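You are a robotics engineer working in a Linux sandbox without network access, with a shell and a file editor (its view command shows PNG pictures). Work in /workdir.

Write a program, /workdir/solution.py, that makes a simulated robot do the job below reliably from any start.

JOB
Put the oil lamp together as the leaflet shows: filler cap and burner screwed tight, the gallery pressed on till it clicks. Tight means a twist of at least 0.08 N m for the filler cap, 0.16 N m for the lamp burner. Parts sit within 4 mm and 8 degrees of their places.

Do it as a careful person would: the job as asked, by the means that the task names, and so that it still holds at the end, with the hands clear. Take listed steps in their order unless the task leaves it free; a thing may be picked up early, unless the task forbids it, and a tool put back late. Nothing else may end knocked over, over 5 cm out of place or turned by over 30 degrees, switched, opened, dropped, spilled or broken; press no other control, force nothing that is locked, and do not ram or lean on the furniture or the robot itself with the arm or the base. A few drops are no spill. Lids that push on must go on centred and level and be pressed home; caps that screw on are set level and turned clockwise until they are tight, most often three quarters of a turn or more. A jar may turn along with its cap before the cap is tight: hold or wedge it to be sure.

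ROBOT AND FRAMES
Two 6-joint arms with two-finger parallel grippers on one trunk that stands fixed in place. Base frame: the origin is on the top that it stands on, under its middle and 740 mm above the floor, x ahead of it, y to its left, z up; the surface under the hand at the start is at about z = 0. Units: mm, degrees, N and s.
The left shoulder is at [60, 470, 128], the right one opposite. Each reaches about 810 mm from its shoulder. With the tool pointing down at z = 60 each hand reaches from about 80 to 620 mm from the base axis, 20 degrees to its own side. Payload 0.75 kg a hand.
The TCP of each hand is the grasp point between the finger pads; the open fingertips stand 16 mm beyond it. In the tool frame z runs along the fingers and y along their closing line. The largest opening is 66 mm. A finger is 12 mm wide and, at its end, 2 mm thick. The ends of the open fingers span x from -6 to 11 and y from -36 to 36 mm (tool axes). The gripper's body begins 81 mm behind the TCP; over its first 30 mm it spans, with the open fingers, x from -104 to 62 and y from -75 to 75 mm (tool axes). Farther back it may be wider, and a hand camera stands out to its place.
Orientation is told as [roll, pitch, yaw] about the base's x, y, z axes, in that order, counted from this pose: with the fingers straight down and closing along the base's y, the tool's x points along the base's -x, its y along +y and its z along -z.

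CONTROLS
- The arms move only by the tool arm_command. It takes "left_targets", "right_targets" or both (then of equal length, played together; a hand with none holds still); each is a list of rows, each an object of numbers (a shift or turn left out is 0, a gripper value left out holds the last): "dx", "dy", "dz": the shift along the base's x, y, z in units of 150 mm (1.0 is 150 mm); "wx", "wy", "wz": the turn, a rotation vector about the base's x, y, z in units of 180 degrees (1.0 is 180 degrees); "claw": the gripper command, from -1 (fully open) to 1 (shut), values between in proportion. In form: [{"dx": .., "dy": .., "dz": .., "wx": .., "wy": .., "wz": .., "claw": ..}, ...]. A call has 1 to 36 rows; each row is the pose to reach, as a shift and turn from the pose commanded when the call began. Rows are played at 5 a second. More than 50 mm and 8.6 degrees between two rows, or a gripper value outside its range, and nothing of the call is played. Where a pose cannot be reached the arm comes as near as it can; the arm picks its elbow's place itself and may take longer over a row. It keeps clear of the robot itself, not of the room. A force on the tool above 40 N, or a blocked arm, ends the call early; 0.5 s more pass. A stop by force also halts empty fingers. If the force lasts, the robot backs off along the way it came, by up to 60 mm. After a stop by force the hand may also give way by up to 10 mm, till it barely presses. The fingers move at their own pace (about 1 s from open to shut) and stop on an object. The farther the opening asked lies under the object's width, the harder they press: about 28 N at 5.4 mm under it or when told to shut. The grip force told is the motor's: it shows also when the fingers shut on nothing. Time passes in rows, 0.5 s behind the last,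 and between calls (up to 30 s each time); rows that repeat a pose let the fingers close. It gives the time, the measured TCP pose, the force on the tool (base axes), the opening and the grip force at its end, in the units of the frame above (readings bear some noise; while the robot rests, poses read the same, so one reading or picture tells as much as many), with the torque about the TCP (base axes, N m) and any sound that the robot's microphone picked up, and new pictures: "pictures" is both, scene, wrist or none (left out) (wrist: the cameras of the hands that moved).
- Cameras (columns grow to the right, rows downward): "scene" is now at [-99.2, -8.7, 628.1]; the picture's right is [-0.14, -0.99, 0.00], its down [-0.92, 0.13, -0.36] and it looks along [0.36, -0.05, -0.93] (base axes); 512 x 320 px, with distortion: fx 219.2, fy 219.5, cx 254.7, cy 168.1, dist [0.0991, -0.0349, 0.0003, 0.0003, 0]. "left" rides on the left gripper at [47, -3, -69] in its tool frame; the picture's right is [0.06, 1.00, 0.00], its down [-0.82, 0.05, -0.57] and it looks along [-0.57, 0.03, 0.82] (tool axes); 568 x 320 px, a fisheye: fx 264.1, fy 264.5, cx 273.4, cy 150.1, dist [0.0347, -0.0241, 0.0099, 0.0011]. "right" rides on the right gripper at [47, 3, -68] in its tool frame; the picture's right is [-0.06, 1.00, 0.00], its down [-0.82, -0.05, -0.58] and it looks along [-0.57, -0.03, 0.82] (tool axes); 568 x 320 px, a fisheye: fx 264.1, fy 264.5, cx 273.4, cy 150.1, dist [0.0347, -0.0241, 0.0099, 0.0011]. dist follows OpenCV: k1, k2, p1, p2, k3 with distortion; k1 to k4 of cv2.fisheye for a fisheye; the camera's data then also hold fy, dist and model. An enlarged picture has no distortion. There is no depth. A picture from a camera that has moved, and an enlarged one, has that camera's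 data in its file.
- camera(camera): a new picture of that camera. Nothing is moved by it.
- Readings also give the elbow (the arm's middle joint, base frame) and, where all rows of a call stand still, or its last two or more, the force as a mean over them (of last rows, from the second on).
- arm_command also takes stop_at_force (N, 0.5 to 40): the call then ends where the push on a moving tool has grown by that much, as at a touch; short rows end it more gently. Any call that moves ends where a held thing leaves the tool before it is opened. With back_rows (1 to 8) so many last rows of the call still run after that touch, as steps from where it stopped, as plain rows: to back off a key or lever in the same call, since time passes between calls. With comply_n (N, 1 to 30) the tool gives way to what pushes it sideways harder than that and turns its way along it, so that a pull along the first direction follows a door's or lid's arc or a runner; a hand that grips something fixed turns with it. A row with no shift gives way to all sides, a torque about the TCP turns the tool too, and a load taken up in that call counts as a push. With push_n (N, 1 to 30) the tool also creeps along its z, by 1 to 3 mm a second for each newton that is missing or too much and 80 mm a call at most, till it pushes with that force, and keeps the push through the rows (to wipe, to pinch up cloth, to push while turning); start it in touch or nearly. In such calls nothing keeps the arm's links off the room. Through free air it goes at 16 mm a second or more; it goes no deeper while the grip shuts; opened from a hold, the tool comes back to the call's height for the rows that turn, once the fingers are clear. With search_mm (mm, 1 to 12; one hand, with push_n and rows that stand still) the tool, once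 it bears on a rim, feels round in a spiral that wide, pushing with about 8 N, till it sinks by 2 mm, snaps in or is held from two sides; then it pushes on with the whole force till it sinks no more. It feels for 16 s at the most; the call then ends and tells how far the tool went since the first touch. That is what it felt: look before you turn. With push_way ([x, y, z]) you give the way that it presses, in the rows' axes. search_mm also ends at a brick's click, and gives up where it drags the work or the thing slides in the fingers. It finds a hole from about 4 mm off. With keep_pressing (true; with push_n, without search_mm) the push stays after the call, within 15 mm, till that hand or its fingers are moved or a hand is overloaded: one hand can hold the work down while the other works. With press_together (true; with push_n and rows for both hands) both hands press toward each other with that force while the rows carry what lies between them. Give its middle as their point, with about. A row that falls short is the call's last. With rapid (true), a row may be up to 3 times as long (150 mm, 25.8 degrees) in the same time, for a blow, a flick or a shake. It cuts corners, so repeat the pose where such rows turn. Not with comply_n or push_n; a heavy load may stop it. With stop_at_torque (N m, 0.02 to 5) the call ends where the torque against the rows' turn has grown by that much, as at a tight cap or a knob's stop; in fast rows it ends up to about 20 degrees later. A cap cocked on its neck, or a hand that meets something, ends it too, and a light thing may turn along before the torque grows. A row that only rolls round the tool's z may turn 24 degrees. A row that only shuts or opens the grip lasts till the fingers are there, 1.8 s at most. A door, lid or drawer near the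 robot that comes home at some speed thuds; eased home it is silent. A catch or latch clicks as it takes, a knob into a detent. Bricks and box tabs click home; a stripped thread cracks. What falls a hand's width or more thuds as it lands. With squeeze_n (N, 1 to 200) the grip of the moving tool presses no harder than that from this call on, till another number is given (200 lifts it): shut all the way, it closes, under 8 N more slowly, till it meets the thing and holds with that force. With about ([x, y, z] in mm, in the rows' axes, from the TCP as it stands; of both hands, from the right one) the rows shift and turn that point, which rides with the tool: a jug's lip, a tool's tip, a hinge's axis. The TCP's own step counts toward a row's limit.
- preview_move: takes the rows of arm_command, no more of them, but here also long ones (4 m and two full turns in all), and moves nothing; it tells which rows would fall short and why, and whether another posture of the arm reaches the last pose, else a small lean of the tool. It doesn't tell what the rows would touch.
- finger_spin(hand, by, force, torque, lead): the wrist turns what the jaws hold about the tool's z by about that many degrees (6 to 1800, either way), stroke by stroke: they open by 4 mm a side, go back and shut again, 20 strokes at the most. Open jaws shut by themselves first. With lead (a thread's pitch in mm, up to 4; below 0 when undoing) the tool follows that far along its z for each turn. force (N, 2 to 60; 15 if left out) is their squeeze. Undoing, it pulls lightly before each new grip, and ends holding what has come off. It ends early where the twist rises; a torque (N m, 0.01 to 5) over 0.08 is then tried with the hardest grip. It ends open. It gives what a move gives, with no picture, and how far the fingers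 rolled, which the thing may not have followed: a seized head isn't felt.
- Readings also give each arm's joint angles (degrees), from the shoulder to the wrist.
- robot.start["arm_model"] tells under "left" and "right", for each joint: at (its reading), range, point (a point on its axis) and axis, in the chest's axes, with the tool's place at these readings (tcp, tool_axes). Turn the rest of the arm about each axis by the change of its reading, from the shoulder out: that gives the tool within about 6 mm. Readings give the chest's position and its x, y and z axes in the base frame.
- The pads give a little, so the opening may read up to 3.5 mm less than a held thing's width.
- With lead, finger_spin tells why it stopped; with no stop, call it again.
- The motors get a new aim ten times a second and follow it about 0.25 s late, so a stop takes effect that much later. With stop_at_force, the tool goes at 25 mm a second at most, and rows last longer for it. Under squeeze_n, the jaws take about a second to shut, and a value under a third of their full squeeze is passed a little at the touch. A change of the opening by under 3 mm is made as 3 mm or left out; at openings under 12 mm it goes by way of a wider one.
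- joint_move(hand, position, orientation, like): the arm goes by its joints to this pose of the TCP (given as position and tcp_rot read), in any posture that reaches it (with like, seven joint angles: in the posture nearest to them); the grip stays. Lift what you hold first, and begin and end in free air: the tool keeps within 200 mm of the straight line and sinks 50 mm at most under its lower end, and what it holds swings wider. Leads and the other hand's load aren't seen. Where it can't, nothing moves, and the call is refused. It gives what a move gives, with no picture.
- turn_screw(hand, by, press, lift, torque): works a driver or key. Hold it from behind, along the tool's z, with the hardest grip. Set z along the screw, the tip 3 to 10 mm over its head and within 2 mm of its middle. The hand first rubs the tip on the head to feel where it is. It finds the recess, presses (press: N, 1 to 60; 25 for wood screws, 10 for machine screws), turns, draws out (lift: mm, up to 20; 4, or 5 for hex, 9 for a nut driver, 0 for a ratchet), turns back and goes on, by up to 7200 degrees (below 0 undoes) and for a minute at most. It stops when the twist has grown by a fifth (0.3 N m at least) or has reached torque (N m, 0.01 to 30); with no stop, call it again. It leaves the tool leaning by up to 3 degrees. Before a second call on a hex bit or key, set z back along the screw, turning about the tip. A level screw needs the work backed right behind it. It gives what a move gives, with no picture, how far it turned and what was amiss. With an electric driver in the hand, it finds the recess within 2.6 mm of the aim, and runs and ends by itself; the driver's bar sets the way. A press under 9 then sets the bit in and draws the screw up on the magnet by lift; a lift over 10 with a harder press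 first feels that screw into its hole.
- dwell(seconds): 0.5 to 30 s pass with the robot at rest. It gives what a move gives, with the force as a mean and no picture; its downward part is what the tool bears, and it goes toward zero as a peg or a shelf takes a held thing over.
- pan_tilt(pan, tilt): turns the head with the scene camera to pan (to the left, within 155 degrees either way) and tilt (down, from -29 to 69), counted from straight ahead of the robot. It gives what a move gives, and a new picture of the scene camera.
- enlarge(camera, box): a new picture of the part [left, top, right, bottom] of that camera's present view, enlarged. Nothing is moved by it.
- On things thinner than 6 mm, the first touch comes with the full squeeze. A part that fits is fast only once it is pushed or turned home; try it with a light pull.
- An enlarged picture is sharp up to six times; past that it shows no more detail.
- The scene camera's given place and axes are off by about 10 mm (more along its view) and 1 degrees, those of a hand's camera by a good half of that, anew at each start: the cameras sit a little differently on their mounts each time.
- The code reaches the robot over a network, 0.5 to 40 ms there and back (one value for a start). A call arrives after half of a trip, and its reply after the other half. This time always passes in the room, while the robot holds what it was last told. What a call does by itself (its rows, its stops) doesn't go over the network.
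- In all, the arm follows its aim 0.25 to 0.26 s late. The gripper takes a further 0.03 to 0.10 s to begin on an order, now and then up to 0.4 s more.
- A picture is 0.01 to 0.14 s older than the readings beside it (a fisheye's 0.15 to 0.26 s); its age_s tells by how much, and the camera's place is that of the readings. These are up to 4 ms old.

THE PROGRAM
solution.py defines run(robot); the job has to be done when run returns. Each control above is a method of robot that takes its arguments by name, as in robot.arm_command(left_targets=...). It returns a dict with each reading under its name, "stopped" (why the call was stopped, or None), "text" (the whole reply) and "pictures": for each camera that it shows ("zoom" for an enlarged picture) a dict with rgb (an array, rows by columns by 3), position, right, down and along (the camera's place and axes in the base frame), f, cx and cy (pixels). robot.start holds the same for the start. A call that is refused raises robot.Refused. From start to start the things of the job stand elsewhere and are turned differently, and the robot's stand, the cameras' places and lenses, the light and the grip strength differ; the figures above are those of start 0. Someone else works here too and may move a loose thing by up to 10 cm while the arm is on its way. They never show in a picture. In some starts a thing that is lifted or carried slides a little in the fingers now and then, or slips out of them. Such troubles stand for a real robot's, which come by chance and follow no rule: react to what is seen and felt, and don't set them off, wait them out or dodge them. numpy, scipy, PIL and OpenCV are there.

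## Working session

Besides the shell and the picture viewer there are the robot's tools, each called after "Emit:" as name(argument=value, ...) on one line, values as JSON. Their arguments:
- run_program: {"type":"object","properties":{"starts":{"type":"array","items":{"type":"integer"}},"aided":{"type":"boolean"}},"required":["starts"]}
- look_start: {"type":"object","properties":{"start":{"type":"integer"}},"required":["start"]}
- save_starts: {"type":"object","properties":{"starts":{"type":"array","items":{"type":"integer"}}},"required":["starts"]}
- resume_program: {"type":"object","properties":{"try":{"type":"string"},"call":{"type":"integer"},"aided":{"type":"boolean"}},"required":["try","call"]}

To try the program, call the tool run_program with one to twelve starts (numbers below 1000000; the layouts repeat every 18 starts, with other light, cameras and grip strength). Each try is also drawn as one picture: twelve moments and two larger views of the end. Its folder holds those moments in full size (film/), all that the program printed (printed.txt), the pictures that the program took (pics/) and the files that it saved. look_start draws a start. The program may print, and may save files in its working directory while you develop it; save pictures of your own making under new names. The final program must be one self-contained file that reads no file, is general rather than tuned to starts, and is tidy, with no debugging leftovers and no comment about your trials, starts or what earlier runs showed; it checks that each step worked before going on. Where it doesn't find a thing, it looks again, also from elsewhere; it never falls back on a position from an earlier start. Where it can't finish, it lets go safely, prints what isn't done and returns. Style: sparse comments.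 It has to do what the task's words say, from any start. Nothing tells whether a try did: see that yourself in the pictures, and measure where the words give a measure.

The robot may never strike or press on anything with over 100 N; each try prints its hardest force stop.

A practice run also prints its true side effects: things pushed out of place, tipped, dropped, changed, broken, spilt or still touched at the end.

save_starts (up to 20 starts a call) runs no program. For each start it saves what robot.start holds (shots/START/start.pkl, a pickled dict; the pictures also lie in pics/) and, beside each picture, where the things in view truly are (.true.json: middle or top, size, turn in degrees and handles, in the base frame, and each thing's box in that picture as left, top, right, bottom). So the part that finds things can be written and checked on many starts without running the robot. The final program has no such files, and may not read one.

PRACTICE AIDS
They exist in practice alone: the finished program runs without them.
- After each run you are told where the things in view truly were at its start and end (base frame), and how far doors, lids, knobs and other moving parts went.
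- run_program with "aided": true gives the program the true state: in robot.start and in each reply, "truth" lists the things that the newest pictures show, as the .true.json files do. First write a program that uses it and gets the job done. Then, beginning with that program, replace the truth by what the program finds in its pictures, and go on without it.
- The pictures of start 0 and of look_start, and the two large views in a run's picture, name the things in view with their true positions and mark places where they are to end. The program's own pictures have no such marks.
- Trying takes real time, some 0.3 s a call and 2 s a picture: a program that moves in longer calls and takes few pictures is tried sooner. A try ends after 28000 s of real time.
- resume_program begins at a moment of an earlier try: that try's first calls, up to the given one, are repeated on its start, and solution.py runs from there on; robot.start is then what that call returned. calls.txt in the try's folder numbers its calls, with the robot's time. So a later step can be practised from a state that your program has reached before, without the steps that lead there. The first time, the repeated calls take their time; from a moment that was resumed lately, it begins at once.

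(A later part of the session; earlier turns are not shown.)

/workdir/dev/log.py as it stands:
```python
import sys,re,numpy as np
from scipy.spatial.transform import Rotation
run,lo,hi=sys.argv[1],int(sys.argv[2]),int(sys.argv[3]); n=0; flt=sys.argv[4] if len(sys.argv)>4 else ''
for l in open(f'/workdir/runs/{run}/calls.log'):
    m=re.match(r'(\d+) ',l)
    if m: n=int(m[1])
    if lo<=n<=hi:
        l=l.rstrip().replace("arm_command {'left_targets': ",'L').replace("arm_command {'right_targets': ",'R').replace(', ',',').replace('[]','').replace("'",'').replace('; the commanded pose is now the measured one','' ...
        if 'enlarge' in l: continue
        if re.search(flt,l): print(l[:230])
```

View /workdir/runs/039_start49/film.png

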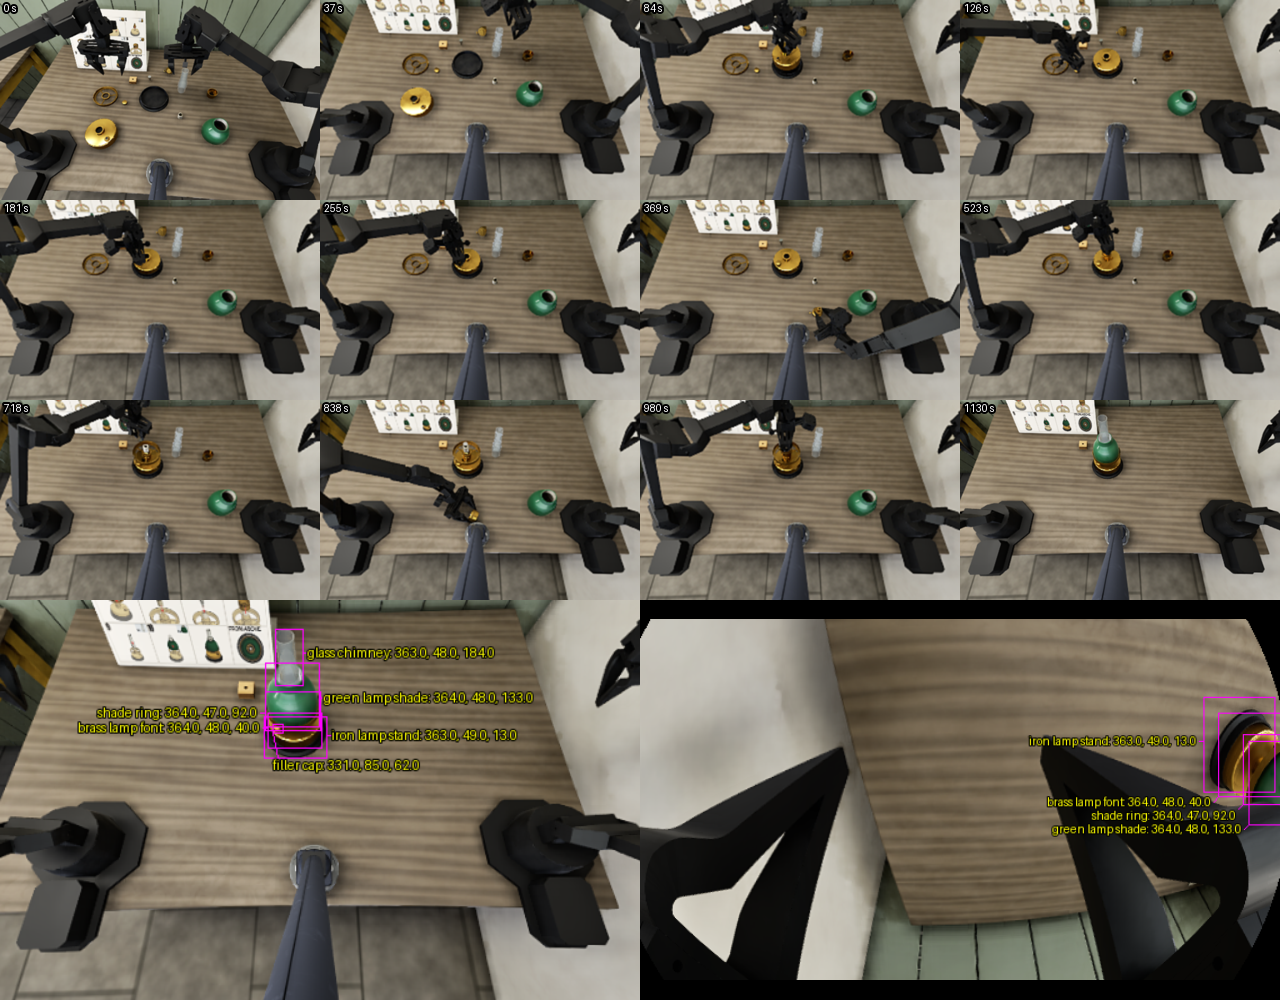

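```bash
cd /workdir && python3 dev/log.py 039_start49 577 700 | cut -c1-260
```

```text
   ov114 left f1228 fon91 bur89 rin90 wic99 spr100
# mount gallery
# grasp gallery
579 L14} 767.6 [211.7,461.4,273.5] [1.5,-2.5,0.0] F [5.4,-1.9,5.1] T [0.04,-0.21,0.04] o 65.7 0.0 
580 R22} 772.5 [377.7,-260.9,73.8] [0.5,-27.3,-18.7] F [5.7,6.0,-2.0] T [0.16,-0.01,0.05] o 65.9 0.1 
   ov115 right f807 gal92
583 R11} 775.5 [393.5,-264.4,41.6] [0.8,-27.2,-19.0] F [1.6,2.3,3.4] T [-0.14,0.14,-0.14] o 65.9 0.1 
   ov116 right f656 gal94
585 R1} 776.4 [394.8,-265.4,40.7] [0.9,-27.5,-18.9] F [1.0,1.1,4.2] T [-0.15,0.13,-0.12] o 65.9 0.2 
586 R1} 777.1 [395.8,-266.6,38.5] [0.7,-27.5,-18.9] F [-0.6,1.4,3.3] T [-0.1,0.1,-0.13] o 65.9 0.0 
587 R1} 777.8 [397.1,-267.5,37.4] [0.7,-27.5,-19.0] F [0.6,1.0,3.8] T [-0.13,0.11,-0.16] o 65.9 0.1 
588 R1} 778.6 [397.8,-267.9,34.8] [0.6,-27.5,-18.9] F [-1.0,0.0,4.5] T [-0.13,0.15,-0.11] o 65.9 0.1 
589 R1} 779.3 [398.2,-268.3,32.3] [0.4,-27.6,-18.9] F [-2.0,-0.7,2.0] T [-0.11,0.12,-0.1] o 65.9 0.1 
590 R1} 780.0 [398.9,-269.2,30.1] [0.3,-27.5,-18.9] F [-3.6,-1.6,2.1] T [-0.11,0.09,-0.15] o 65.9 0.1 
591 R1} 780.7 [399.1,-269.7,28.0] [0.0,-27.4,-18.8] F [-5.5,-4.3,0.7] T [-0.15,0.08,-0.15] o 65.9 0.1 
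592 R1} 781.4 [401.4,-269.9,26.2] [-0.1,-27.3,-18.8] F [-7.6,-5.3,1.8] T [-0.15,0.12,-0.16] o 65.9 0.0 
593 R2,squeeze_n: 200} 782.8 [401.7,-269.9,26.4] [0.0,-27.4,-19.0] F [1.1,0.4,0.7] T [0.18,-0.07,0.05] o 50.0 28.0 
594 R8} 785.0 [399.5,-270.8,53.7] [-0.5,-27.0,-18.7] F [0.0,-1.5,-6.1] T [0.12,-0.13,0.14] o 50.0 27.9 
595 R21} 789.0 [322.5,-31.0,193.9] [4.0,-27.7,42.1] F [-1.6,-1.8,-0.8] T [0.15,-0.12,0.03] o 0.0 21.8 [heard: thud,stopped in row 15 (right hand): the held thing left the tool]
# recover 116   self.attempt(name,holds) |     ~~~~~~~~~~~~^^^^^^^^^^^^^ |   File "/workdir/dev/lib.py",line 2066,in attempt |     self.insert(name) |     ~~~~~~~~~~~^^^^^^ |   File "/workdir/dev/lib.py",line 1865,in insert |     
596 L1} 789.8 [209.1,461.9,271.7] [1.5,-2.1,0.1] F [1.9,0.6,3.6] T [-0.02,0.2,-0.03] o 65.7 0.1 
597 R1} 790.5 [322.5,-30.5,194.3] [4.3,-27.8,42.0] F [0.7,1.2,-2.2] T [-0.22,0.11,-0.09] o 0.0 21.7 
598 R2} 791.4 [322.9,-30.0,196.2] [4.3,-27.9,41.9] F [-0.2,-0.8,-5.6] T [0.21,-0.09,-0.02] o 16.0 0.0 
600 R15} 795.0 [216.0,-452.6,284.8] [3.8,-0.3,0.2] F [6.8,1.2,4.8] T [0.0,-0.22,0.0] o 65.7 0.0 
601 pan_tilt {pan: 0.0,tilt: 69.0} 
   ov117 scene f640 sta91 fon78 bur84 rin88 wic82 spr97 gal83 chi85 sha85
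608 L20} 802.1 [105.4,5.1,143.4] [-1.0,17.8,-0.3] F [1.1,-3.0,4.8] T [0.18,0.05,-0.13] o 65.7 0.0 
   ov118 left f448 gal70
# grasp gallery
611 L21} 809.6 [110.9,55.6,59.7] [14.8,38.9,76.8] F [1.7,-2.1,3.2] T [0.04,0.19,-0.15] o 65.7 0.1 
   ov119 left f844 gal56
   ov120 left f844 gal53
614 L11} 812.6 [89.9,39.9,31.1] [14.7,39.1,82.1] F [-1.1,6.9,3.2] T [0.07,0.13,-0.18] o 65.7 0.0 
   ov121 left f638 gal52
   ov122 left f638 gal52
616 L1} 813.7 [89.3,37.7,30.6] [14.4,39.6,81.9] F [-1.3,7.1,2.4] T [0.04,0.17,-0.14] o 65.7 0.0 
617 L1} 814.4 [89.6,34.7,29.9] [14.4,39.7,81.6] F [-4.0,8.3,1.8] T [0.01,-0.17,0.17] o 65.7 0.2 
618 L1} 815.1 [89.3,33.9,28.3] [14.3,39.7,81.1] F [-2.5,7.5,1.4] T [0.01,-0.21,0.15] o 65.7 0.0 
619 L1} 815.8 [89.1,33.6,28.1] [14.2,39.8,80.9] F [-2.5,5.8,1.6] T [-0.01,-0.18,0.08] o 65.7 0.0 
620 L1} 816.5 [89.1,33.4,28.3] [14.2,39.8,80.9] F [-1.8,6.5,1.4] T [0.02,-0.16,0.09] o 65.7 0.0 
621 L1} 817.2 [89.2,33.1,28.6] [14.2,39.8,80.9] F [-1.9,6.4,2.6] T [0.03,-0.16,0.11] o 65.7 0.1 
622 L1} 817.9 [89.2,32.9,28.6] [14.2,39.9,80.8] F [-1.8,6.3,2.4] T [0.03,-0.16,0.09] o 65.7 0.0 
623 L1} 818.6 [89.2,32.8,28.7] [14.2,39.9,80.8] F [-1.4,5.4,2.2] T [0.02,-0.16,0.08] o 65.7 0.1 
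624 L1} 819.3 [89.1,32.6,28.8] [14.2,39.9,80.8] F [-1.4,5.1,2.2] T [-0.01,-0.15,0.04] o 65.7 0.1 
625 L1} 820.0 [89.0,32.8,28.7] [14.2,39.9,80.8] F [-1.3,4.1,2.0] T [-0.01,-0.11,0.06] o 65.7 0.1 
626 L1} 820.7 [89.0,32.7,28.8] [14.2,39.9,80.8] F [-0.9,5.1,1.8] T [0.02,-0.12,0.03] o 65.7 0.0 
# recover 122 ib.py",line 2062,in attempt |     self.fetch(name) |     ~~~~~~~~~~^^^^^^ |   File "/workdir/dev/lib.py",line 1838,in fetch |     self.relay(name,tilts,rise) |     ~~~~~~~~~~^^^^^^^^^^^^^^^^^^^ |   File "/workdir/dev
627 L1} 821.5 [94.8,36.6,36.7] [14.0,40.3,81.8] F [2.6,-8.1,-3.8] T [0.01,0.09,0.02] o 65.7 0.1 
628 L11} 824.2 [121.9,74.1,88.9] [13.3,41.3,82.6] F [2.0,-7.2,-2.4] T [-0.08,-0.16,0.2] o 65.7 0.1 
629 R1} 824.9 [213.3,-453.6,283.7] [3.8,0.1,0.1] F [2.6,1.7,2.6] T [0.05,-0.08,0.01] o 65.7 0.0 
# grasp gallery
631 L6} 828.6 [106.3,59.7,60.5] [15.2,39.2,80.2] F [-2.0,7.5,1.3] T [0.03,-0.13,0.01] o 65.7 0.0 
   ov123 left f841 gal54
   ov124 left f841 gal53
634 L11} 831.7 [93.8,36.5,34.1] [14.6,39.5,77.1] F [-1.6,6.7,2.3] T [0.07,0.17,-0.16] o 65.7 0.1 
   ov125 left f657 gal57
   ov126 left f657 gal58
636 L1} 832.7 [92.8,34.0,35.0] [14.6,40.0,77.5] F [-0.7,2.0,2.8] T [0.07,0.13,-0.19] o 65.7 0.0 
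637 L1} 833.4 [91.2,32.8,33.9] [14.4,40.2,77.4] F [1.4,1.6,2.8] T [0.06,0.15,-0.2] o 65.7 0.0 
638 L1} 834.1 [90.2,32.0,31.1] [14.4,39.9,77.8] F [2.0,-0.9,3.4] T [0.07,0.13,-0.21] o 65.7 0.0 
639 L1} 834.8 [88.3,31.3,30.3] [14.4,39.8,78.1] F [1.1,-1.3,3.3] T [0.02,0.14,-0.2] o 65.7 0.2 
640 L1} 835.5 [88.5,31.0,28.0] [14.4,39.6,79.0] F [0.9,-1.5,3.0] T [0.04,0.18,-0.2] o 65.7 0.1 
641 L1} 836.2 [87.1,30.7,25.8] [14.4,39.6,79.1] F [1.4,-2.5,2.3] T [0.03,0.16,-0.17] o 65.7 0.2 
642 L1} 837.0 [86.6,31.0,23.9] [14.8,39.5,79.5] F [0.6,-1.0,3.2] T [0.0,-0.24,0.11] o 65.7 0.1 
643 L1} 837.7 [85.6,30.0,24.1] [14.8,39.7,79.5] F [1.5,-2.7,3.3] T [0.06,0.15,-0.19] o 65.7 0.1 
644 L1} 838.4 [85.6,30.0,24.0] [14.8,39.8,79.5] F [1.5,-2.5,3.0] T [0.07,0.14,-0.19] o 65.7 0.1 
645 L1} 839.1 [85.4,30.5,23.8] [14.8,39.7,79.5] F [0.6,0.4,2.7] T [0.02,0.14,-0.19] o 65.7 0.1 
646 L1} 839.8 [85.2,30.7,23.4] [14.9,39.7,79.5] F [0.8,0.1,2.5] T [0.05,0.13,-0.18] o 65.7 0.0 
647 L1} 840.5 [85.0,30.7,23.1] [14.9,39.7,79.5] F [1.2,0.8,3.1] T [0.02,0.13,-0.13] o 65.7 0.1 
648 L1} 841.2 [85.0,30.8,23.0] [14.9,39.6,79.5] F [0.6,0.5,2.3] T [0.03,0.13,-0.11] o 65.7 0.1 
649 L1} 841.9 [84.9,30.8,22.8] [14.9,39.6,79.5] F [1.3,0.8,3.5] T [0.02,0.12,-0.12] o 65.7 0.0 
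650 L1} 842.6 [84.9,30.9,22.7] [14.8,39.6,79.4] F [0.6,-1.2,2.9] T [0.05,0.11,-0.13] o 65.7 0.1 
651 L1} 843.3 [85.0,30.8,22.5] [14.9,39.6,79.4] F [0.6,-0.2,1.9] T [0.0,0.08,-0.09] o 65.7 0.1 
652 L2,squeeze_n: 200} 844.7 [90.7,41.5,29.2] [14.9,39.2,78.7] F [2.0,-7.2,-5.6] T [-0.03,-0.16,0.17] o 50.4 27.8 
653 L8} 846.9 [95.1,52.5,70.4] [14.9,39.7,78.0] F [0.0,1.4,-6.5] T [-0.09,-0.17,0.15] o 50.4 28.0 
654 L25} 852.7 [199.4,129.6,72.1] [-2.9,-49.7,45.1] F [0.8,-2.5,3.2] T [0.2,-0.05,0.07] o 50.4 27.4 
   ov127 left f750 gal53
   ov128 left f750 gal64
656 L12} 856.0 [208.7,140.6,43.1] [-0.7,-37.4,43.5] F [1.3,-3.3,3.6] T [0.18,-0.06,0.06] o 50.4 27.7 
657 L1} 856.7 [208.3,140.6,41.1] [-0.6,-37.5,43.5] F [0.2,-1.6,2.7] T [0.2,-0.08,0.04] o 50.4 27.7 
658 L1} 857.4 [208.1,140.4,39.5] [-0.7,-37.5,43.5] F [0.3,-0.9,3.4] T [0.21,-0.06,0.03] o 50.4 27.4 
659 L1} 858.1 [207.7,140.0,37.5] [-0.7,-37.5,43.5] F [0.7,-1.7,3.0] T [0.24,-0.05,0.01] o 50.4 27.8 
660 L1} 858.8 [207.3,139.5,34.6] [-0.7,-37.4,43.5] F [0.2,-1.0,3.2] T [0.21,-0.08,0.03] o 50.4 28.1 
661 L1} 859.5 [207.4,139.6,33.1] [-0.6,-37.4,43.5] F [0.8,0.4,2.4] T [0.24,-0.07,0.08] o 50.4 28.0 
662 L2} 860.4 [207.3,139.7,33.1] [-0.6,-37.5,43.5] F [0.8,1.4,-1.1] T [-0.25,0.11,-0.06] o 65.3 0.1 
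663 L11} 863.1 [185.0,116.3,75.7] [-0.6,-38.0,43.4] F [0.2,2.1,-5.3] T [-0.27,-0.01,-0.09] o 65.3 0.0 
# grasp gallery
665 L18} 867.8 [199.7,145.2,180.7] [12.7,5.5,-47.1] F [3.0,-10.5,2.4] T [0.22,0.02,0.07] o 65.3 0.1 
666 L19} 872.1 [219.0,152.6,80.0] [2.3,-8.6,-135.3] F [1.0,-0.8,3.4] T [0.19,0.12,-0.02] o 65.3 0.0 
   ov129 left f821 gal93
669 L11} 875.1 [211.7,145.2,43.7] [2.2,-8.4,-135.4] F [0.9,-1.9,4.2] T [0.22,0.1,-0.1] o 65.3 0.1 
   ov130 left f655 gal89
671 L1} 876.0 [210.8,145.8,42.5] [2.2,-8.4,-135.4] F [1.9,-2.0,4.3] T [0.22,0.06,-0.07] o 65.3 0.0 
672 L1} 876.7 [211.0,145.6,40.5] [2.2,-8.4,-135.3] F [2.3,-0.8,3.2] T [0.2,0.1,-0.1] o 65.3 0.1 
673 L1} 877.4 [210.2,144.9,38.0] [2.2,-8.4,-135.4] F [1.9,-1.8,3.5] T [0.22,0.06,-0.08] o 65.3 0.1 
674 L1} 878.2 [208.6,144.4,35.3] [2.0,-8.9,-135.1] F [2.8,-2.7,3.4] T [0.2,0.09,-0.04] o 65.3 0.1 
675 L1} 878.9 [208.9,144.9,34.2] [2.2,-8.9,-135.3] F [0.3,-2.2,3.0] T [0.19,0.08,-0.06] o 65.3 0.0 
676 L1} 879.6 [210.4,145.0,32.0] [2.4,-8.5,-135.4] F [1.2,-2.0,3.6] T [0.16,0.19,-0.04] o 65.3 0.1 
677 L1} 880.3 [209.7,144.3,29.9] [2.4,-8.5,-135.4] F [2.2,-1.7,4.4] T [0.16,0.13,-0.02] o 65.3 0.0 
678 L1} 881.0 [209.4,144.1,28.7] [2.3,-8.5,-135.4] F [1.8,-1.2,3.4] T [0.18,0.16,-0.04] o 65.3 0.0 
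679 L1} 881.8 [209.3,143.7,26.4] [2.4,-8.4,-135.4] F [1.0,-1.9,4.2] T [0.19,0.12,-0.07] o 65.3 0.1 
680 L1} 882.5 [207.7,142.7,25.0] [2.3,-8.9,-135.4] F [0.9,-2.7,4.3] T [0.23,0.11,-0.04] o 65.3 0.0 
681 L2,squeeze_n: 200} 883.9 [207.5,142.8,24.9] [2.3,-8.9,-135.4] F [1.1,-1.4,-0.2] T [-0.03,0.0,0.01] o 50.6 28.1 
682 L8} 886.0 [206.1,144.5,53.3] [1.9,-8.9,-135.3] F [-1.8,1.2,-6.0] T [-0.2,-0.06,0.06] o 50.6 27.8 
683 L15} 889.6 [365.0,41.2,191.3] [3.1,-11.2,-75.7] F [-8.2,12.1,-6.3] T [-0.23,-0.1,0.02] o 50.6 27.5 
   ov131 left f531 fon90 bur69 rin92 wic98 gal88
# joint gallery left [ 2.9 68.8  0.5] truth [366.0,49.0,179.0] t0 [165.0,193.0] est [364.6  49.4 178.7]
685 R23} 895.3 [292.9,11.7,158.4] [3.5,-62.0,8.8] F [-3.2,-10.9,-0.1] T [-0.07,-0.09,-0.16] o 65.7 0.1 
686 L7} 897.3 [362.5,38.8,185.7] [2.9,-11.9,-76.0] F [10.1,-12.3,4.6] T [0.22,0.08,0.0] o 50.6 28.1 
   ov132 left f526 fon98 bur69 rin90 wic99 spr90 gal90
# joint gallery left [ 1.  63.3  0.2] truth [363.0,46.0,173.0] t1 [159.0,188.0] est [362.2  47.  173.3]
   ov133 right f636 fon78 bur60 rin74 wic89 spr91 gal88
# joint gallery right [ 1.5 63.2  0.6] truth [363.0,46.0,173.0] t1 [159.0,188.0] est [362.4  46.5 173.2]
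689 L9} 900.5 [362.0,38.9,159.4] [2.5,-11.3,-76.0] F [2.8,-2.4,4.9] T [0.16,0.2,0.02] o 50.6 27.9 
   ov134 left f552 fon99 bur63 rin88 wic95 spr98 gal95
# joint gallery left [ 1.1 37.   0.6] truth [363.0,46.0,147.0] t0 [133.0,161.0] est [361.6  46.7 147. ]
   ov135 right f788 fon80 bur65 rin73 wic96 gal95
# joint gallery right [ 1.4 36.9  0.3] truth [363.0,46.0,147.0] t0 [133.0,161.0] est [361.5  46.2 146.9]
692 L1} 902.0 [361.6,39.5,156.2] [2.4,-11.1,-76.0] F [2.7,-3.3,5.0] T [0.21,0.17,-0.03] o 50.6 27.4 
693 L1} 902.7 [361.3,39.1,151.4] [2.4,-11.2,-76.0] F [4.1,-5.5,3.8] T [0.23,0.11,0.03] o 50.6 27.9 
694 L1} 903.4 [362.2,39.4,148.1] [2.7,-11.4,-76.0] F [6.5,-8.7,10.0] T [0.23,0.11,0.02] o 50.6 28.1 
695 L1} 904.1 [362.2,39.4,148.0] [2.8,-11.6,-76.0] F [5.5,-9.1,10.8] T [0.22,0.16,0.02] o 50.6 28.2 
696 L1} 904.8 [362.1,39.5,148.0] [2.9,-11.9,-76.1] F [6.6,-10.2,11.2] T [0.18,0.14,0.01] o 50.6 28.2 
   ov136 left f565 fon100 bur68 rin88 wic55 spr94 gal95
# joint gallery left [ 0.9 25.5  0.2] truth [363.0,47.0,136.0] t1 [121.0,150.0] est [361.8  47.2 135.5]
   ov137 right f878 fon71 bur74 rin65 wic92 gal95
# joint gallery right [ 1.2 25.   0.7] truth [363.0,47.0,136.0] t1 [121.0,150.0] est [362.   46.3 134.9]
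# recover 137 Traceback (most recent call last): |   File "/workdir/dev/lib.py",line 2108,in persist |     return step() |   File "/workdir/dev/lib.py",line 2121,in step |     self.attempt(name,holds) |     ~~~~~~~~~~~~^^^^^^^^^^^
699 L1} 906.5 [362.1,39.6,148.1] [2.9,-11.9,-76.2] F [5.6,-6.5,4.7] T [0.2,0.12,-0.02] o 50.6 27.3 
700 L11} 909.2 [361.1,40.1,185.7] [2.9,-11.7,-76.0] F [-8.3,11.8,-6.5] T [-0.17,-0.18,0.01] o 50.6 27.9 
```

```bash
cd /workdir && cat dev/m2.py dev/harness.py dev/off.py; python3 dev/m2.py 420 039_37:1-15
```

```text
import sys,cv2,numpy as np,glob
# m2.py width run:ov[,ov|a-b|glob] ...
w=int(sys.argv[1]); ims=[]
for a in sys.argv[2:]:
    run,items=a.split(':'); run=glob.glob(f'/workdir/runs/{run.replace("_","_start")}')[0]
    for it in items.split(','):
        if it[0].isdigit() and '.' not in it:
            lo,_,hi=it.partition('-'); fs=[f'{run}/ov/{i:03d}.jpg' for i in range(int(lo),int(hi or lo)+1)]
        else: fs=sorted(glob.glob(f'{run}/{it}'))
        for f in fs:
            im=cv2.imread(f)
            if im is None: continue
            s=w/max(im.shape[:2]); im=cv2.resize(im,None,fx=s,fy=s,interpolation=cv2.INTER_AREA if s<1 else cv2.INTER_CUBIC); cv2.putText(im,f.split('/')[-1][:-4],(2,im.shape[0]-5),0,.5,(0,255,255)); ims.append(im)
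n=max(1,min(len(ims),1500//w)); rows=[]
for j in range(0,len(ims),n):
    r=ims[j:j+n]; h=max(i.shape[0] for i in r); row=np.zeros((h,n*w,3),np.uint8)
    for k,i in enumerate(r): row[:i.shape[0],k*w:k*w+i.shape[1]]=i
    rows.append(row)
cv2.imwrite('/workdir/pics/a.png',np.vstack(rows))
import sys,os,pickle,time,copy
import lib
from lib import *
np.set_printoptions(precision=1,suppress=True,linewidth=200)
class Spy:
    def __init__(s,robot,n=0):
        s.r=robot; s.start=robot.start; s.Refused=robot.Refused; s.n=n; s.truth={}; s.note(robot.start); s.f=open('calls.log','w'); s.last=robot.start
    def note(s,r):
        for t in r.get('truth') or []: s.truth[t['name'].split()[-1]]=t
    def __getattr__(s,name):
        def call(**k):
            r=getattr(s.r,name)(**k); s.note(r)
            s.n+=1
            h=k.get('hand') or ('left' if 'left_targets' in k else 'right' if 'right_targets' in k else None)
            o={a:(len(b) if 'targets' in a else b) for a,b in k.items() if a!='box'}
            extra=[l for l in r['text'].split('\n') if not l.startswith(('left_','right_','left joints','right joints','chest','head pan','time:','pictures','truth')) and l.strip()] if 'time' in r else ''
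            if name=='dwell': extra=[f'{a[0]} F{r[a+"_wrist_force"][2]} T{r[a+"_torque"][2]}' for a in ('left','right')]
            print(s.n,name,o,*([r['time'],r[h+'_position'],r[h+'_tcp_rot'],'F',r[h+'_wrist_force'],'T',r[h+'_torque'],'o',r[h+'_opening'],r[h+'_finger_force']] if h else []),extra,file=s.f,flush=True)
            s.extra=extra
            if extra and name!='dwell' and 'torque grew' not in extra[0]: print('   >>',s.n,name,' | '.join(extra)[:400])
            return r
        return call
_play=Arm.play
def play(s,path,*a,**k):
    b,l=s.q,s.lead.copy(); r=_play(s,path,*a,**k)
    if not r and not k.get('touching'): pickle.dump((s.name,b,l,np.array(path),s.q,s.lead.copy(),s.load),open('moves.pkl','ab'))
    return r
Arm.play=play
def overlay(B,v,names,shares):
    im=v.rgb.copy(); eye=B.eye(v.camera,v.given)
    for n in names:
        P,T=B.outline(v,n,7)
        for p in v.pixels((eye.inv@B.pose(n))@P): cv2.circle(im,tuple(np.round(p*8).astype(int)),7,(255,0,255) if shares.get(n,0)>=.4 else (255,0,0),-1,cv2.LINE_AA,3)
    cv2.putText(im,' '.join(f'{a[:3]}{b*100:.0f}' for a,b in shares.items()),(2,14),0,.45,(255,255,0))
    return im
def make(Base):
  class Dev(Base):
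    nov=0; keep=True
    def observe(s,v,names=None,**k):
        B=s.belief; os.makedirs('ov',exist_ok=True); s.nov+=1
        if s.keep:
            o=copy.copy(v); del o.layers,o.tint; o._grain=None; o._blurred={}
            pickle.dump((o,names,dict(B.value),dict(B.parent),dict(B.slot),B.P.copy(),dict(B.posture),(B.mount,set(B.marked),set(B.ignored)),{a:b for a,b in s.link.state.items() if a!='pictures'}),open(f'ov/{s.nov:03d}.pkl','wb'))
        sh=super().observe(v,names,**k)
        cv2.imwrite(f'ov/{s.nov:03d}.jpg',overlay(B,v,B.parts if names is None else names,sh)[...,::-1])
        print(f'   ov{s.nov} {v.camera} f{v.f:.0f}',' '.join(f'{a[:3]}{b*100:.0f}' for a,b in sh.items()),file=s.link.robot.f,flush=True)
        return sh
    def from_truth(s,head=102):
        T=s.link.robot.truth
        for n in SHAPES:
            if n in T and n!='burner': s.belief.put(n,Pose(np.r_[T[n]['centre'][:2],0]),[1,1,.01,.01,.01,.01])
        t=T['block']; s.room.furniture.append((Pose(t['centre'],about(2,t['yaw'])),np.array(t['size'])/2))
        t=T['leaflet']; s.room.furniture.append((Pose(t['centre'],about(2,t['yaw'])),np.array(t['size'])/2))
        t=T['burner']; R=about(2,head)@about(1,t['tilt']); s.belief.put('burner',Pose(np.array(t['centre'])-34*R[:,2],R),[3,3,1,1,1,5])
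    def say(s,h,tag=''):
        a=s.arms[h]; p=s.pose(h); print(f'[{s.link.robot.n}] {tag}',p.p,'tilt %.1f'%angle(p.axis,-Z),'F',a.reading('wrist_force'),'T',a.reading('torque').round(2).tolist(),'o',a.opening,a.reading('finger_force'))
    def true(s,*names):
        r=s.link.call('camera',camera='scene'); T=s.link.robot.truth
        for n in names:
            t=T[n]; est=''
            if n in s.belief.value: p=s.pose(n); est=f"est {p@(Z*HEIGHT[n]/2)} tilt {angle(p.axis,Z):.1f}"
            print('   truth',n,t['centre'],'yaw',t['yaw'],'tilt',t['tilt'],t['foot_top_z'],est)
    def checkpoint(s,name):
        spy=s.link.robot; s.link.robot=None
        pickle.dump((s.__dict__,spy.n,spy.truth),open(f'ck_{name}.pkl','wb')); s.link.robot=spy; print('CHECKPOINT',name,'call',spy.n,'time',s.link.state['time'])
    @classmethod
    def resume(c,robot,path):
        s=c.__new__(c); d,n,T=pickle.load(open('/workdir/runs/'+path,'rb')); s.__dict__.update(d); s.link.robot=Spy(robot,n); s.link.robot.truth={**T,**s.link.robot.truth}
        s.link.state.update({k:v for k,v in robot.start.items() if k!='pictures'})
        for a in s.arms.values():
            if 'aim' not in a.__dict__: a.aim=forward(a.side,a.q+a.give(a.q)[0]+a.__dict__.pop('lead'))
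        return s
  return Dev
import sys; sys.path.insert(0,'/workdir/dev')
from harness import *
class L: pass
def load(run,i):
    o,names,value,parent,slot,P,posture,mount,state=pickle.load(open(f'/workdir/runs/{run}/ov/{i:03d}.pkl','rb'))
    link=L(); link.state=state
    B=Belief.__new__(Belief); B.arms={h:Arm(link,h) for h in SIDES}; B.value,B.parent,B.slot,B.P,B.posture,B.mount=value,parent,slot,P,posture,mount; B.rng=np.random.default_rng(0); B.mount,B.marked,B.ignored=(*mount,set())[:3] if isinstance(mount,tuple) else (mount,{'font'},set())
    g=o.given; v=View(o.camera,dict(rgb=o.rgb,position=g.p,right=g.R[:,0],down=g.R[:,1],along=g.R[:,2],f=o.f,cx=o.centre[0],cy=o.centre[1]))
    return B,v,names
def tri(rays):
    A=sum(np.eye(3)-np.outer(d,d) for o,d in rays); b=sum((np.eye(3)-np.outer(d,d))@o for o,d in rays); p=np.linalg.solve(A,b)
    return p,[round(norm(np.cross(p-o,d)),2) for o,d in rays]
def ck(path,Base):
    c=make(Base); s=c.__new__(c); d,n,T=pickle.load(open('/workdir/runs/'+path,'rb')); s.__dict__.update(d); return s
```

View /workdir/pics/a.png

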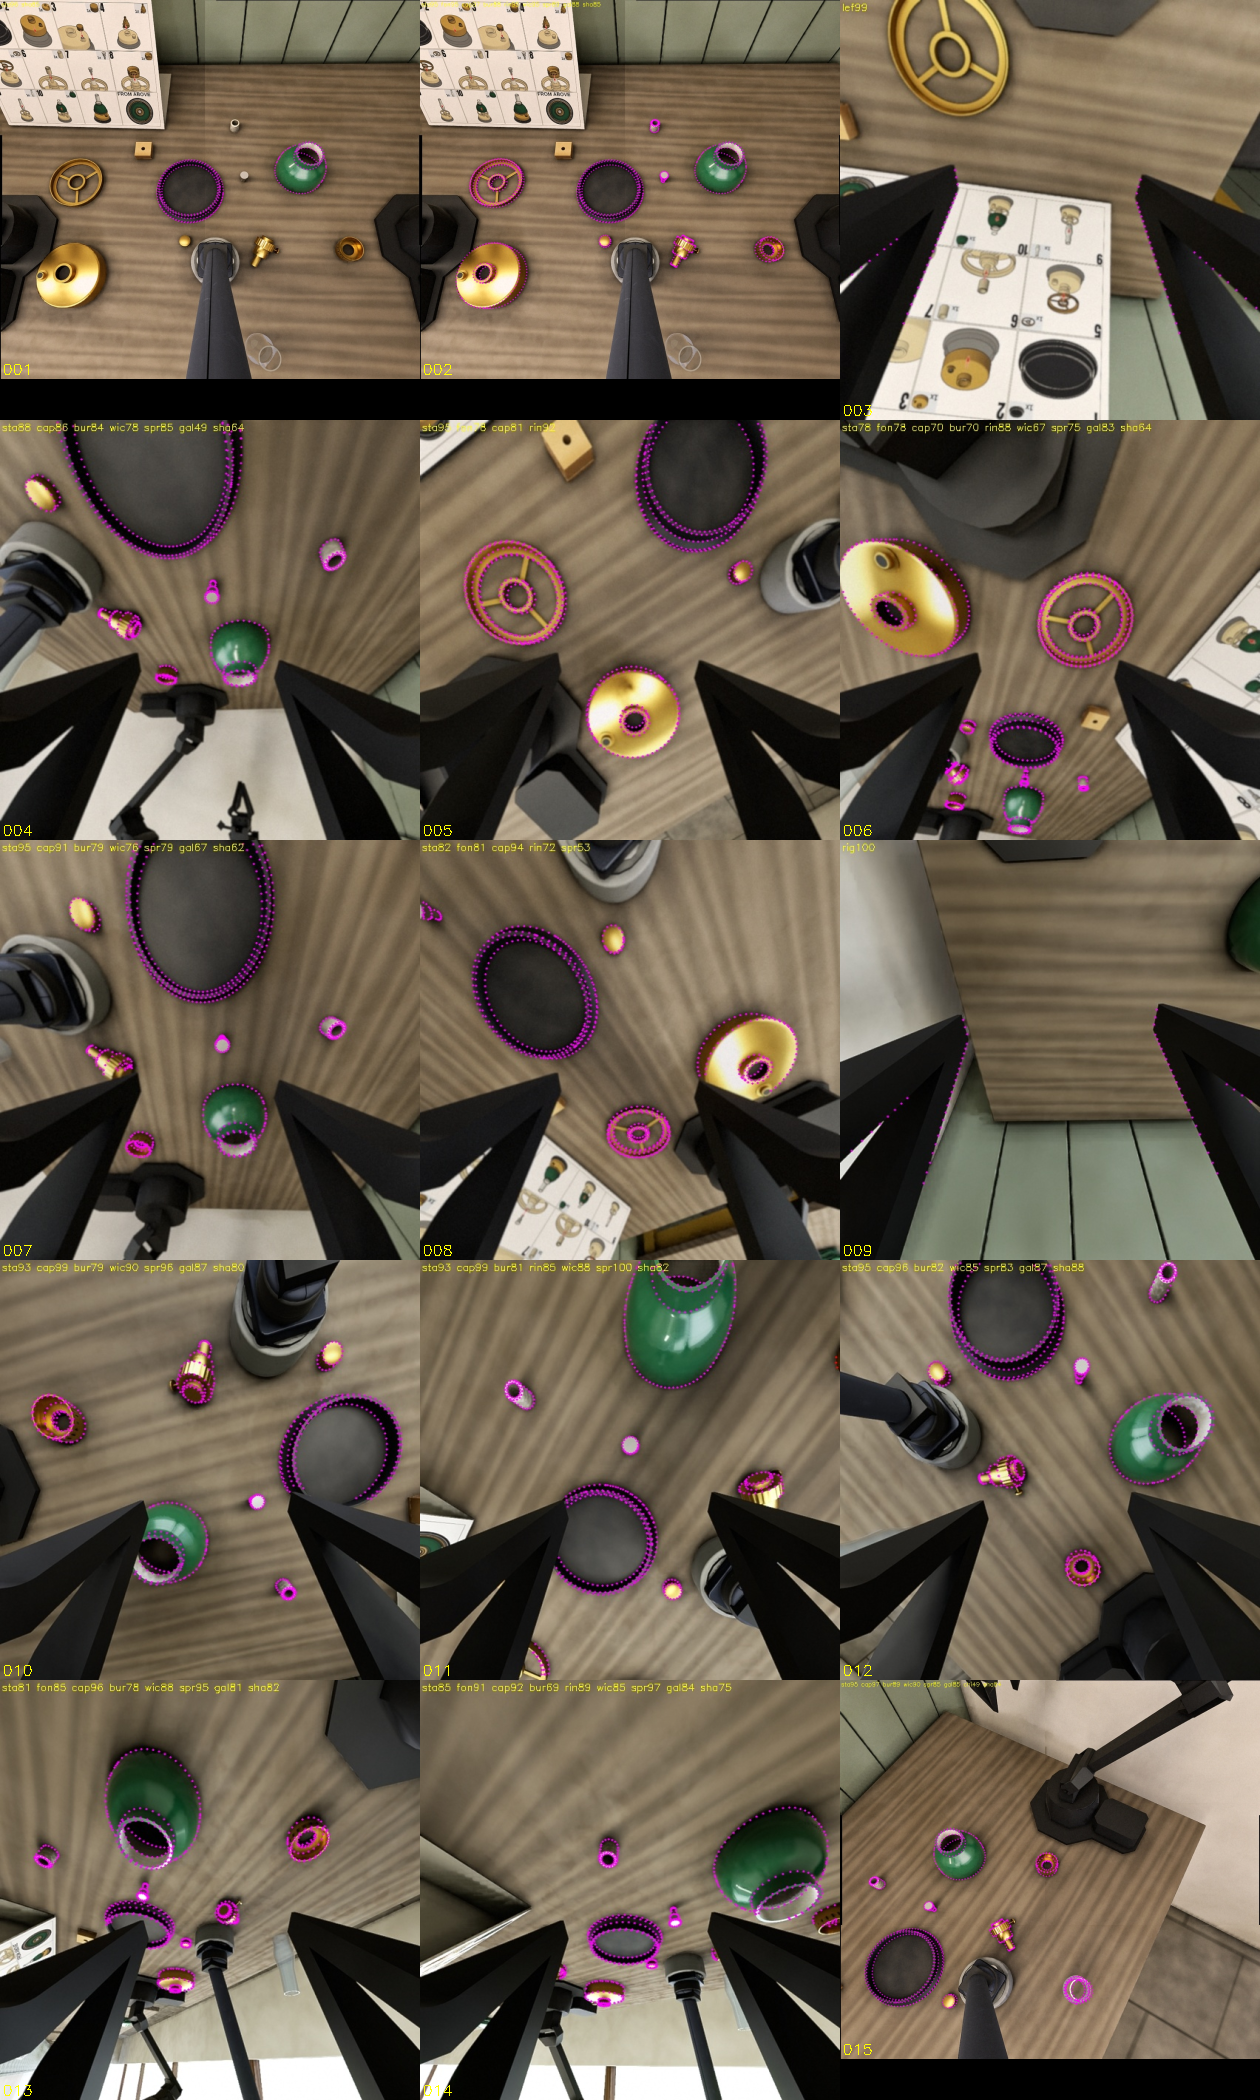

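```bash
cd /workdir && python3 dev/log.py 039_start37 30 82 | cut -c1-200; ls runs/039_start37/pics | head -80
```

```text
   ov13 right f267 sta81 fon85 cap96 bur78 wic88 spr95 gal81 sha82
31 R14} 62.5 [402.1,-132.3,207.7] [-0.8,-24.6,146.6] F [8.9,5.9,3.9] T [-0.07,0.21,0.09] o 66.1 0.0 
   ov14 right f267 sta85 fon91 cap92 bur69 rin89 wic85 spr97 gal84 sha75
33 R21} 67.7 [213.2,-454.7,265.2] [1.4,2.0,-0.5] F [5.6,1.0,3.9] T [0.06,-0.21,-0.01] o 66.1 0.1 
34 L17} 71.7 [18.8,117.2,242.9] [0.7,17.6,-2.4] F [0.1,8.2,-5.9] T [-0.24,-0.08,0.03] o 66.1 0.0 
36 L13} 75.4 [203.4,462.2,272.9] [2.4,1.3,-1.2] F [4.5,-1.2,5.3] T [-0.11,-0.17,0.0] o 66.1 0.1 
37 R17} 79.4 [22.0,-115.1,254.2] [-1.9,20.8,-0.4] F [0.8,-8.6,-4.8] T [0.11,-0.05,-0.07] o 66.1 0.0 
39 R13} 83.0 [217.1,-455.7,266.0] [0.8,2.7,0.2] F [6.0,1.0,3.4] T [0.1,-0.21,-0.01] o 66.1 0.0 
40 L8} 85.1 [299.2,431.0,269.5] [2.6,1.0,-1.7] F [-6.4,2.8,-5.5] T [-0.03,0.22,-0.03] o 66.1 0.1 
42 L5} 87.0 [202.6,466.4,273.5] [2.5,0.4,-1.3] F [3.7,-2.0,4.0] T [-0.09,-0.22,0.03] o 66.1 0.1 
43 R8} 89.2 [304.1,-413.7,274.0] [1.2,2.4,-0.2] F [-4.4,-1.3,-2.9] T [-0.09,0.16,0.03] o 66.1 0.1 
45 R5} 91.0 [214.9,-455.4,269.5] [0.6,2.6,-0.2] F [5.5,1.2,4.0] T [0.06,-0.22,0.0] o 66.1 0.0 
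46 L14} 94.4 [180.9,165.3,258.2] [2.0,19.0,-16.2] F [-4.7,8.3,-5.7] T [-0.14,-0.19,0.04] o 66.1 0.0 
48 L10} 97.4 [202.8,466.7,268.3] [2.8,1.4,-1.6] F [5.8,-1.3,4.9] T [-0.09,-0.2,0.0] o 66.1 0.0 
49 R13} 100.5 [182.3,-158.8,264.5] [-0.5,22.1,15.1] F [-4.9,-7.2,-6.0] T [0.2,-0.11,-0.05] o 66.1 0.1 
51 R10} 103.5 [215.2,-456.7,271.8] [0.9,2.5,0.1] F [5.8,1.6,3.8] T [0.07,-0.2,-0.02] o 66.1 0.1 
52 L15} 107.1 [414.3,186.7,276.0] [1.9,-1.8,28.8] F [-11.4,9.6,-9.2] T [-0.1,-0.16,0.03] o 66.1 0.0 
54 L11} 110.0 [206.2,471.4,271.3] [2.6,0.9,-1.1] F [4.4,-0.8,4.4] T [-0.05,-0.22,0.01] o 66.1 0.0 
55 R15} 113.6 [421.9,-180.1,276.3] [-1.1,1.7,-29.8] F [-11.4,-9.9,-8.9] T [0.09,-0.12,0.0] o 66.1 0.1 
57 R11} 116.6 [213.6,-451.9,269.8] [1.1,2.7,-0.2] F [5.6,1.0,4.3] T [-0.05,-0.22,-0.03] o 66.1 0.1 
58 pan_tilt {pan: 0.0,tilt: 69.0} 
65 pan_tilt {pan: 60.0,tilt: 69.0} 
72 pan_tilt {pan: 0.0,tilt: 69.0} 
73 pan_tilt {pan: -60.0,tilt: 69.0} 
80 pan_tilt {pan: 0.0,tilt: 69.0} 
   ov15 scene f640 sta95 cap97 bur89 wic90 spr85 gal85 chi49 sha84
# recover 15 Traceback (most recent call last): |   File "/workdir/dev/lib.py",line 2108,in persist |     return step() |   File "/workdir/dev/go.py",line 20,in get_bearings |     t=time.time(); super
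81 L1} 128.7 [204.1,472.2,269.9] [2.6,1.1,-1.1] F [0.9,-0.7,2.1] T [-0.03,0.1,0.02] o 66.1 0.1 
82 R1} 129.4 [211.8,-453.1,268.5] [1.1,2.8,-0.1] F [2.9,0.5,3.6] T [0.04,0.21,0.0] o 66.1 0.1 
000_left.json
000_left.png
000_right.json
000_right.png
000_scene.json
000_scene.png
004_scene.json
004_scene.png
005_zoom.json
005_zoom.png
006_zoom.json
006_zoom.png
007_zoom.json
007_zoom.png
008_zoom.json
008_zoom.png
009_zoom.json
009_zoom.png
010_zoom.json
010_zoom.png
011_zoom.json
011_zoom.png
014_zoom.json
014_zoom.png
016_zoom.json
016_zoom.png
019_zoom.json
019_zoom.png
021_zoom.json
021_zoom.png
024_zoom.json
024_zoom.png
026_zoom.json
026_zoom.png
029_zoom.json
029_zoom.png
032_zoom.json
032_zoom.png
035_zoom.json
035_zoom.png
037_zoom.json
037_zoom.png
040_zoom.json
040_zoom.png
044_zoom.json
044_zoom.png
048_zoom.json
048_zoom.png
052_zoom.json
052_zoom.png
056_zoom.json
056_zoom.png
060_zoom.json
060_zoom.png
064_zoom.json
064_zoom.png
068_zoom.json
068_zoom.png
072_zoom.json
072_zoom.png
074_scene.json
074_scene.png
075_zoom.json
075_zoom.png
076_zoom.json
076_zoom.png
077_zoom.json
077_zoom.png
078_zoom.json
078_zoom.png
079_zoom.json
079_zoom.png
080_zoom.json
080_zoom.png
081_scene.json
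081_scene.png
082_zoom.json
082_zoom.png
083_zoom.json
083_zoom.png
```

```bash
cd /workdir && python3 dev/m2.py 500 039_49:115-131
```

```text
(no output)
```

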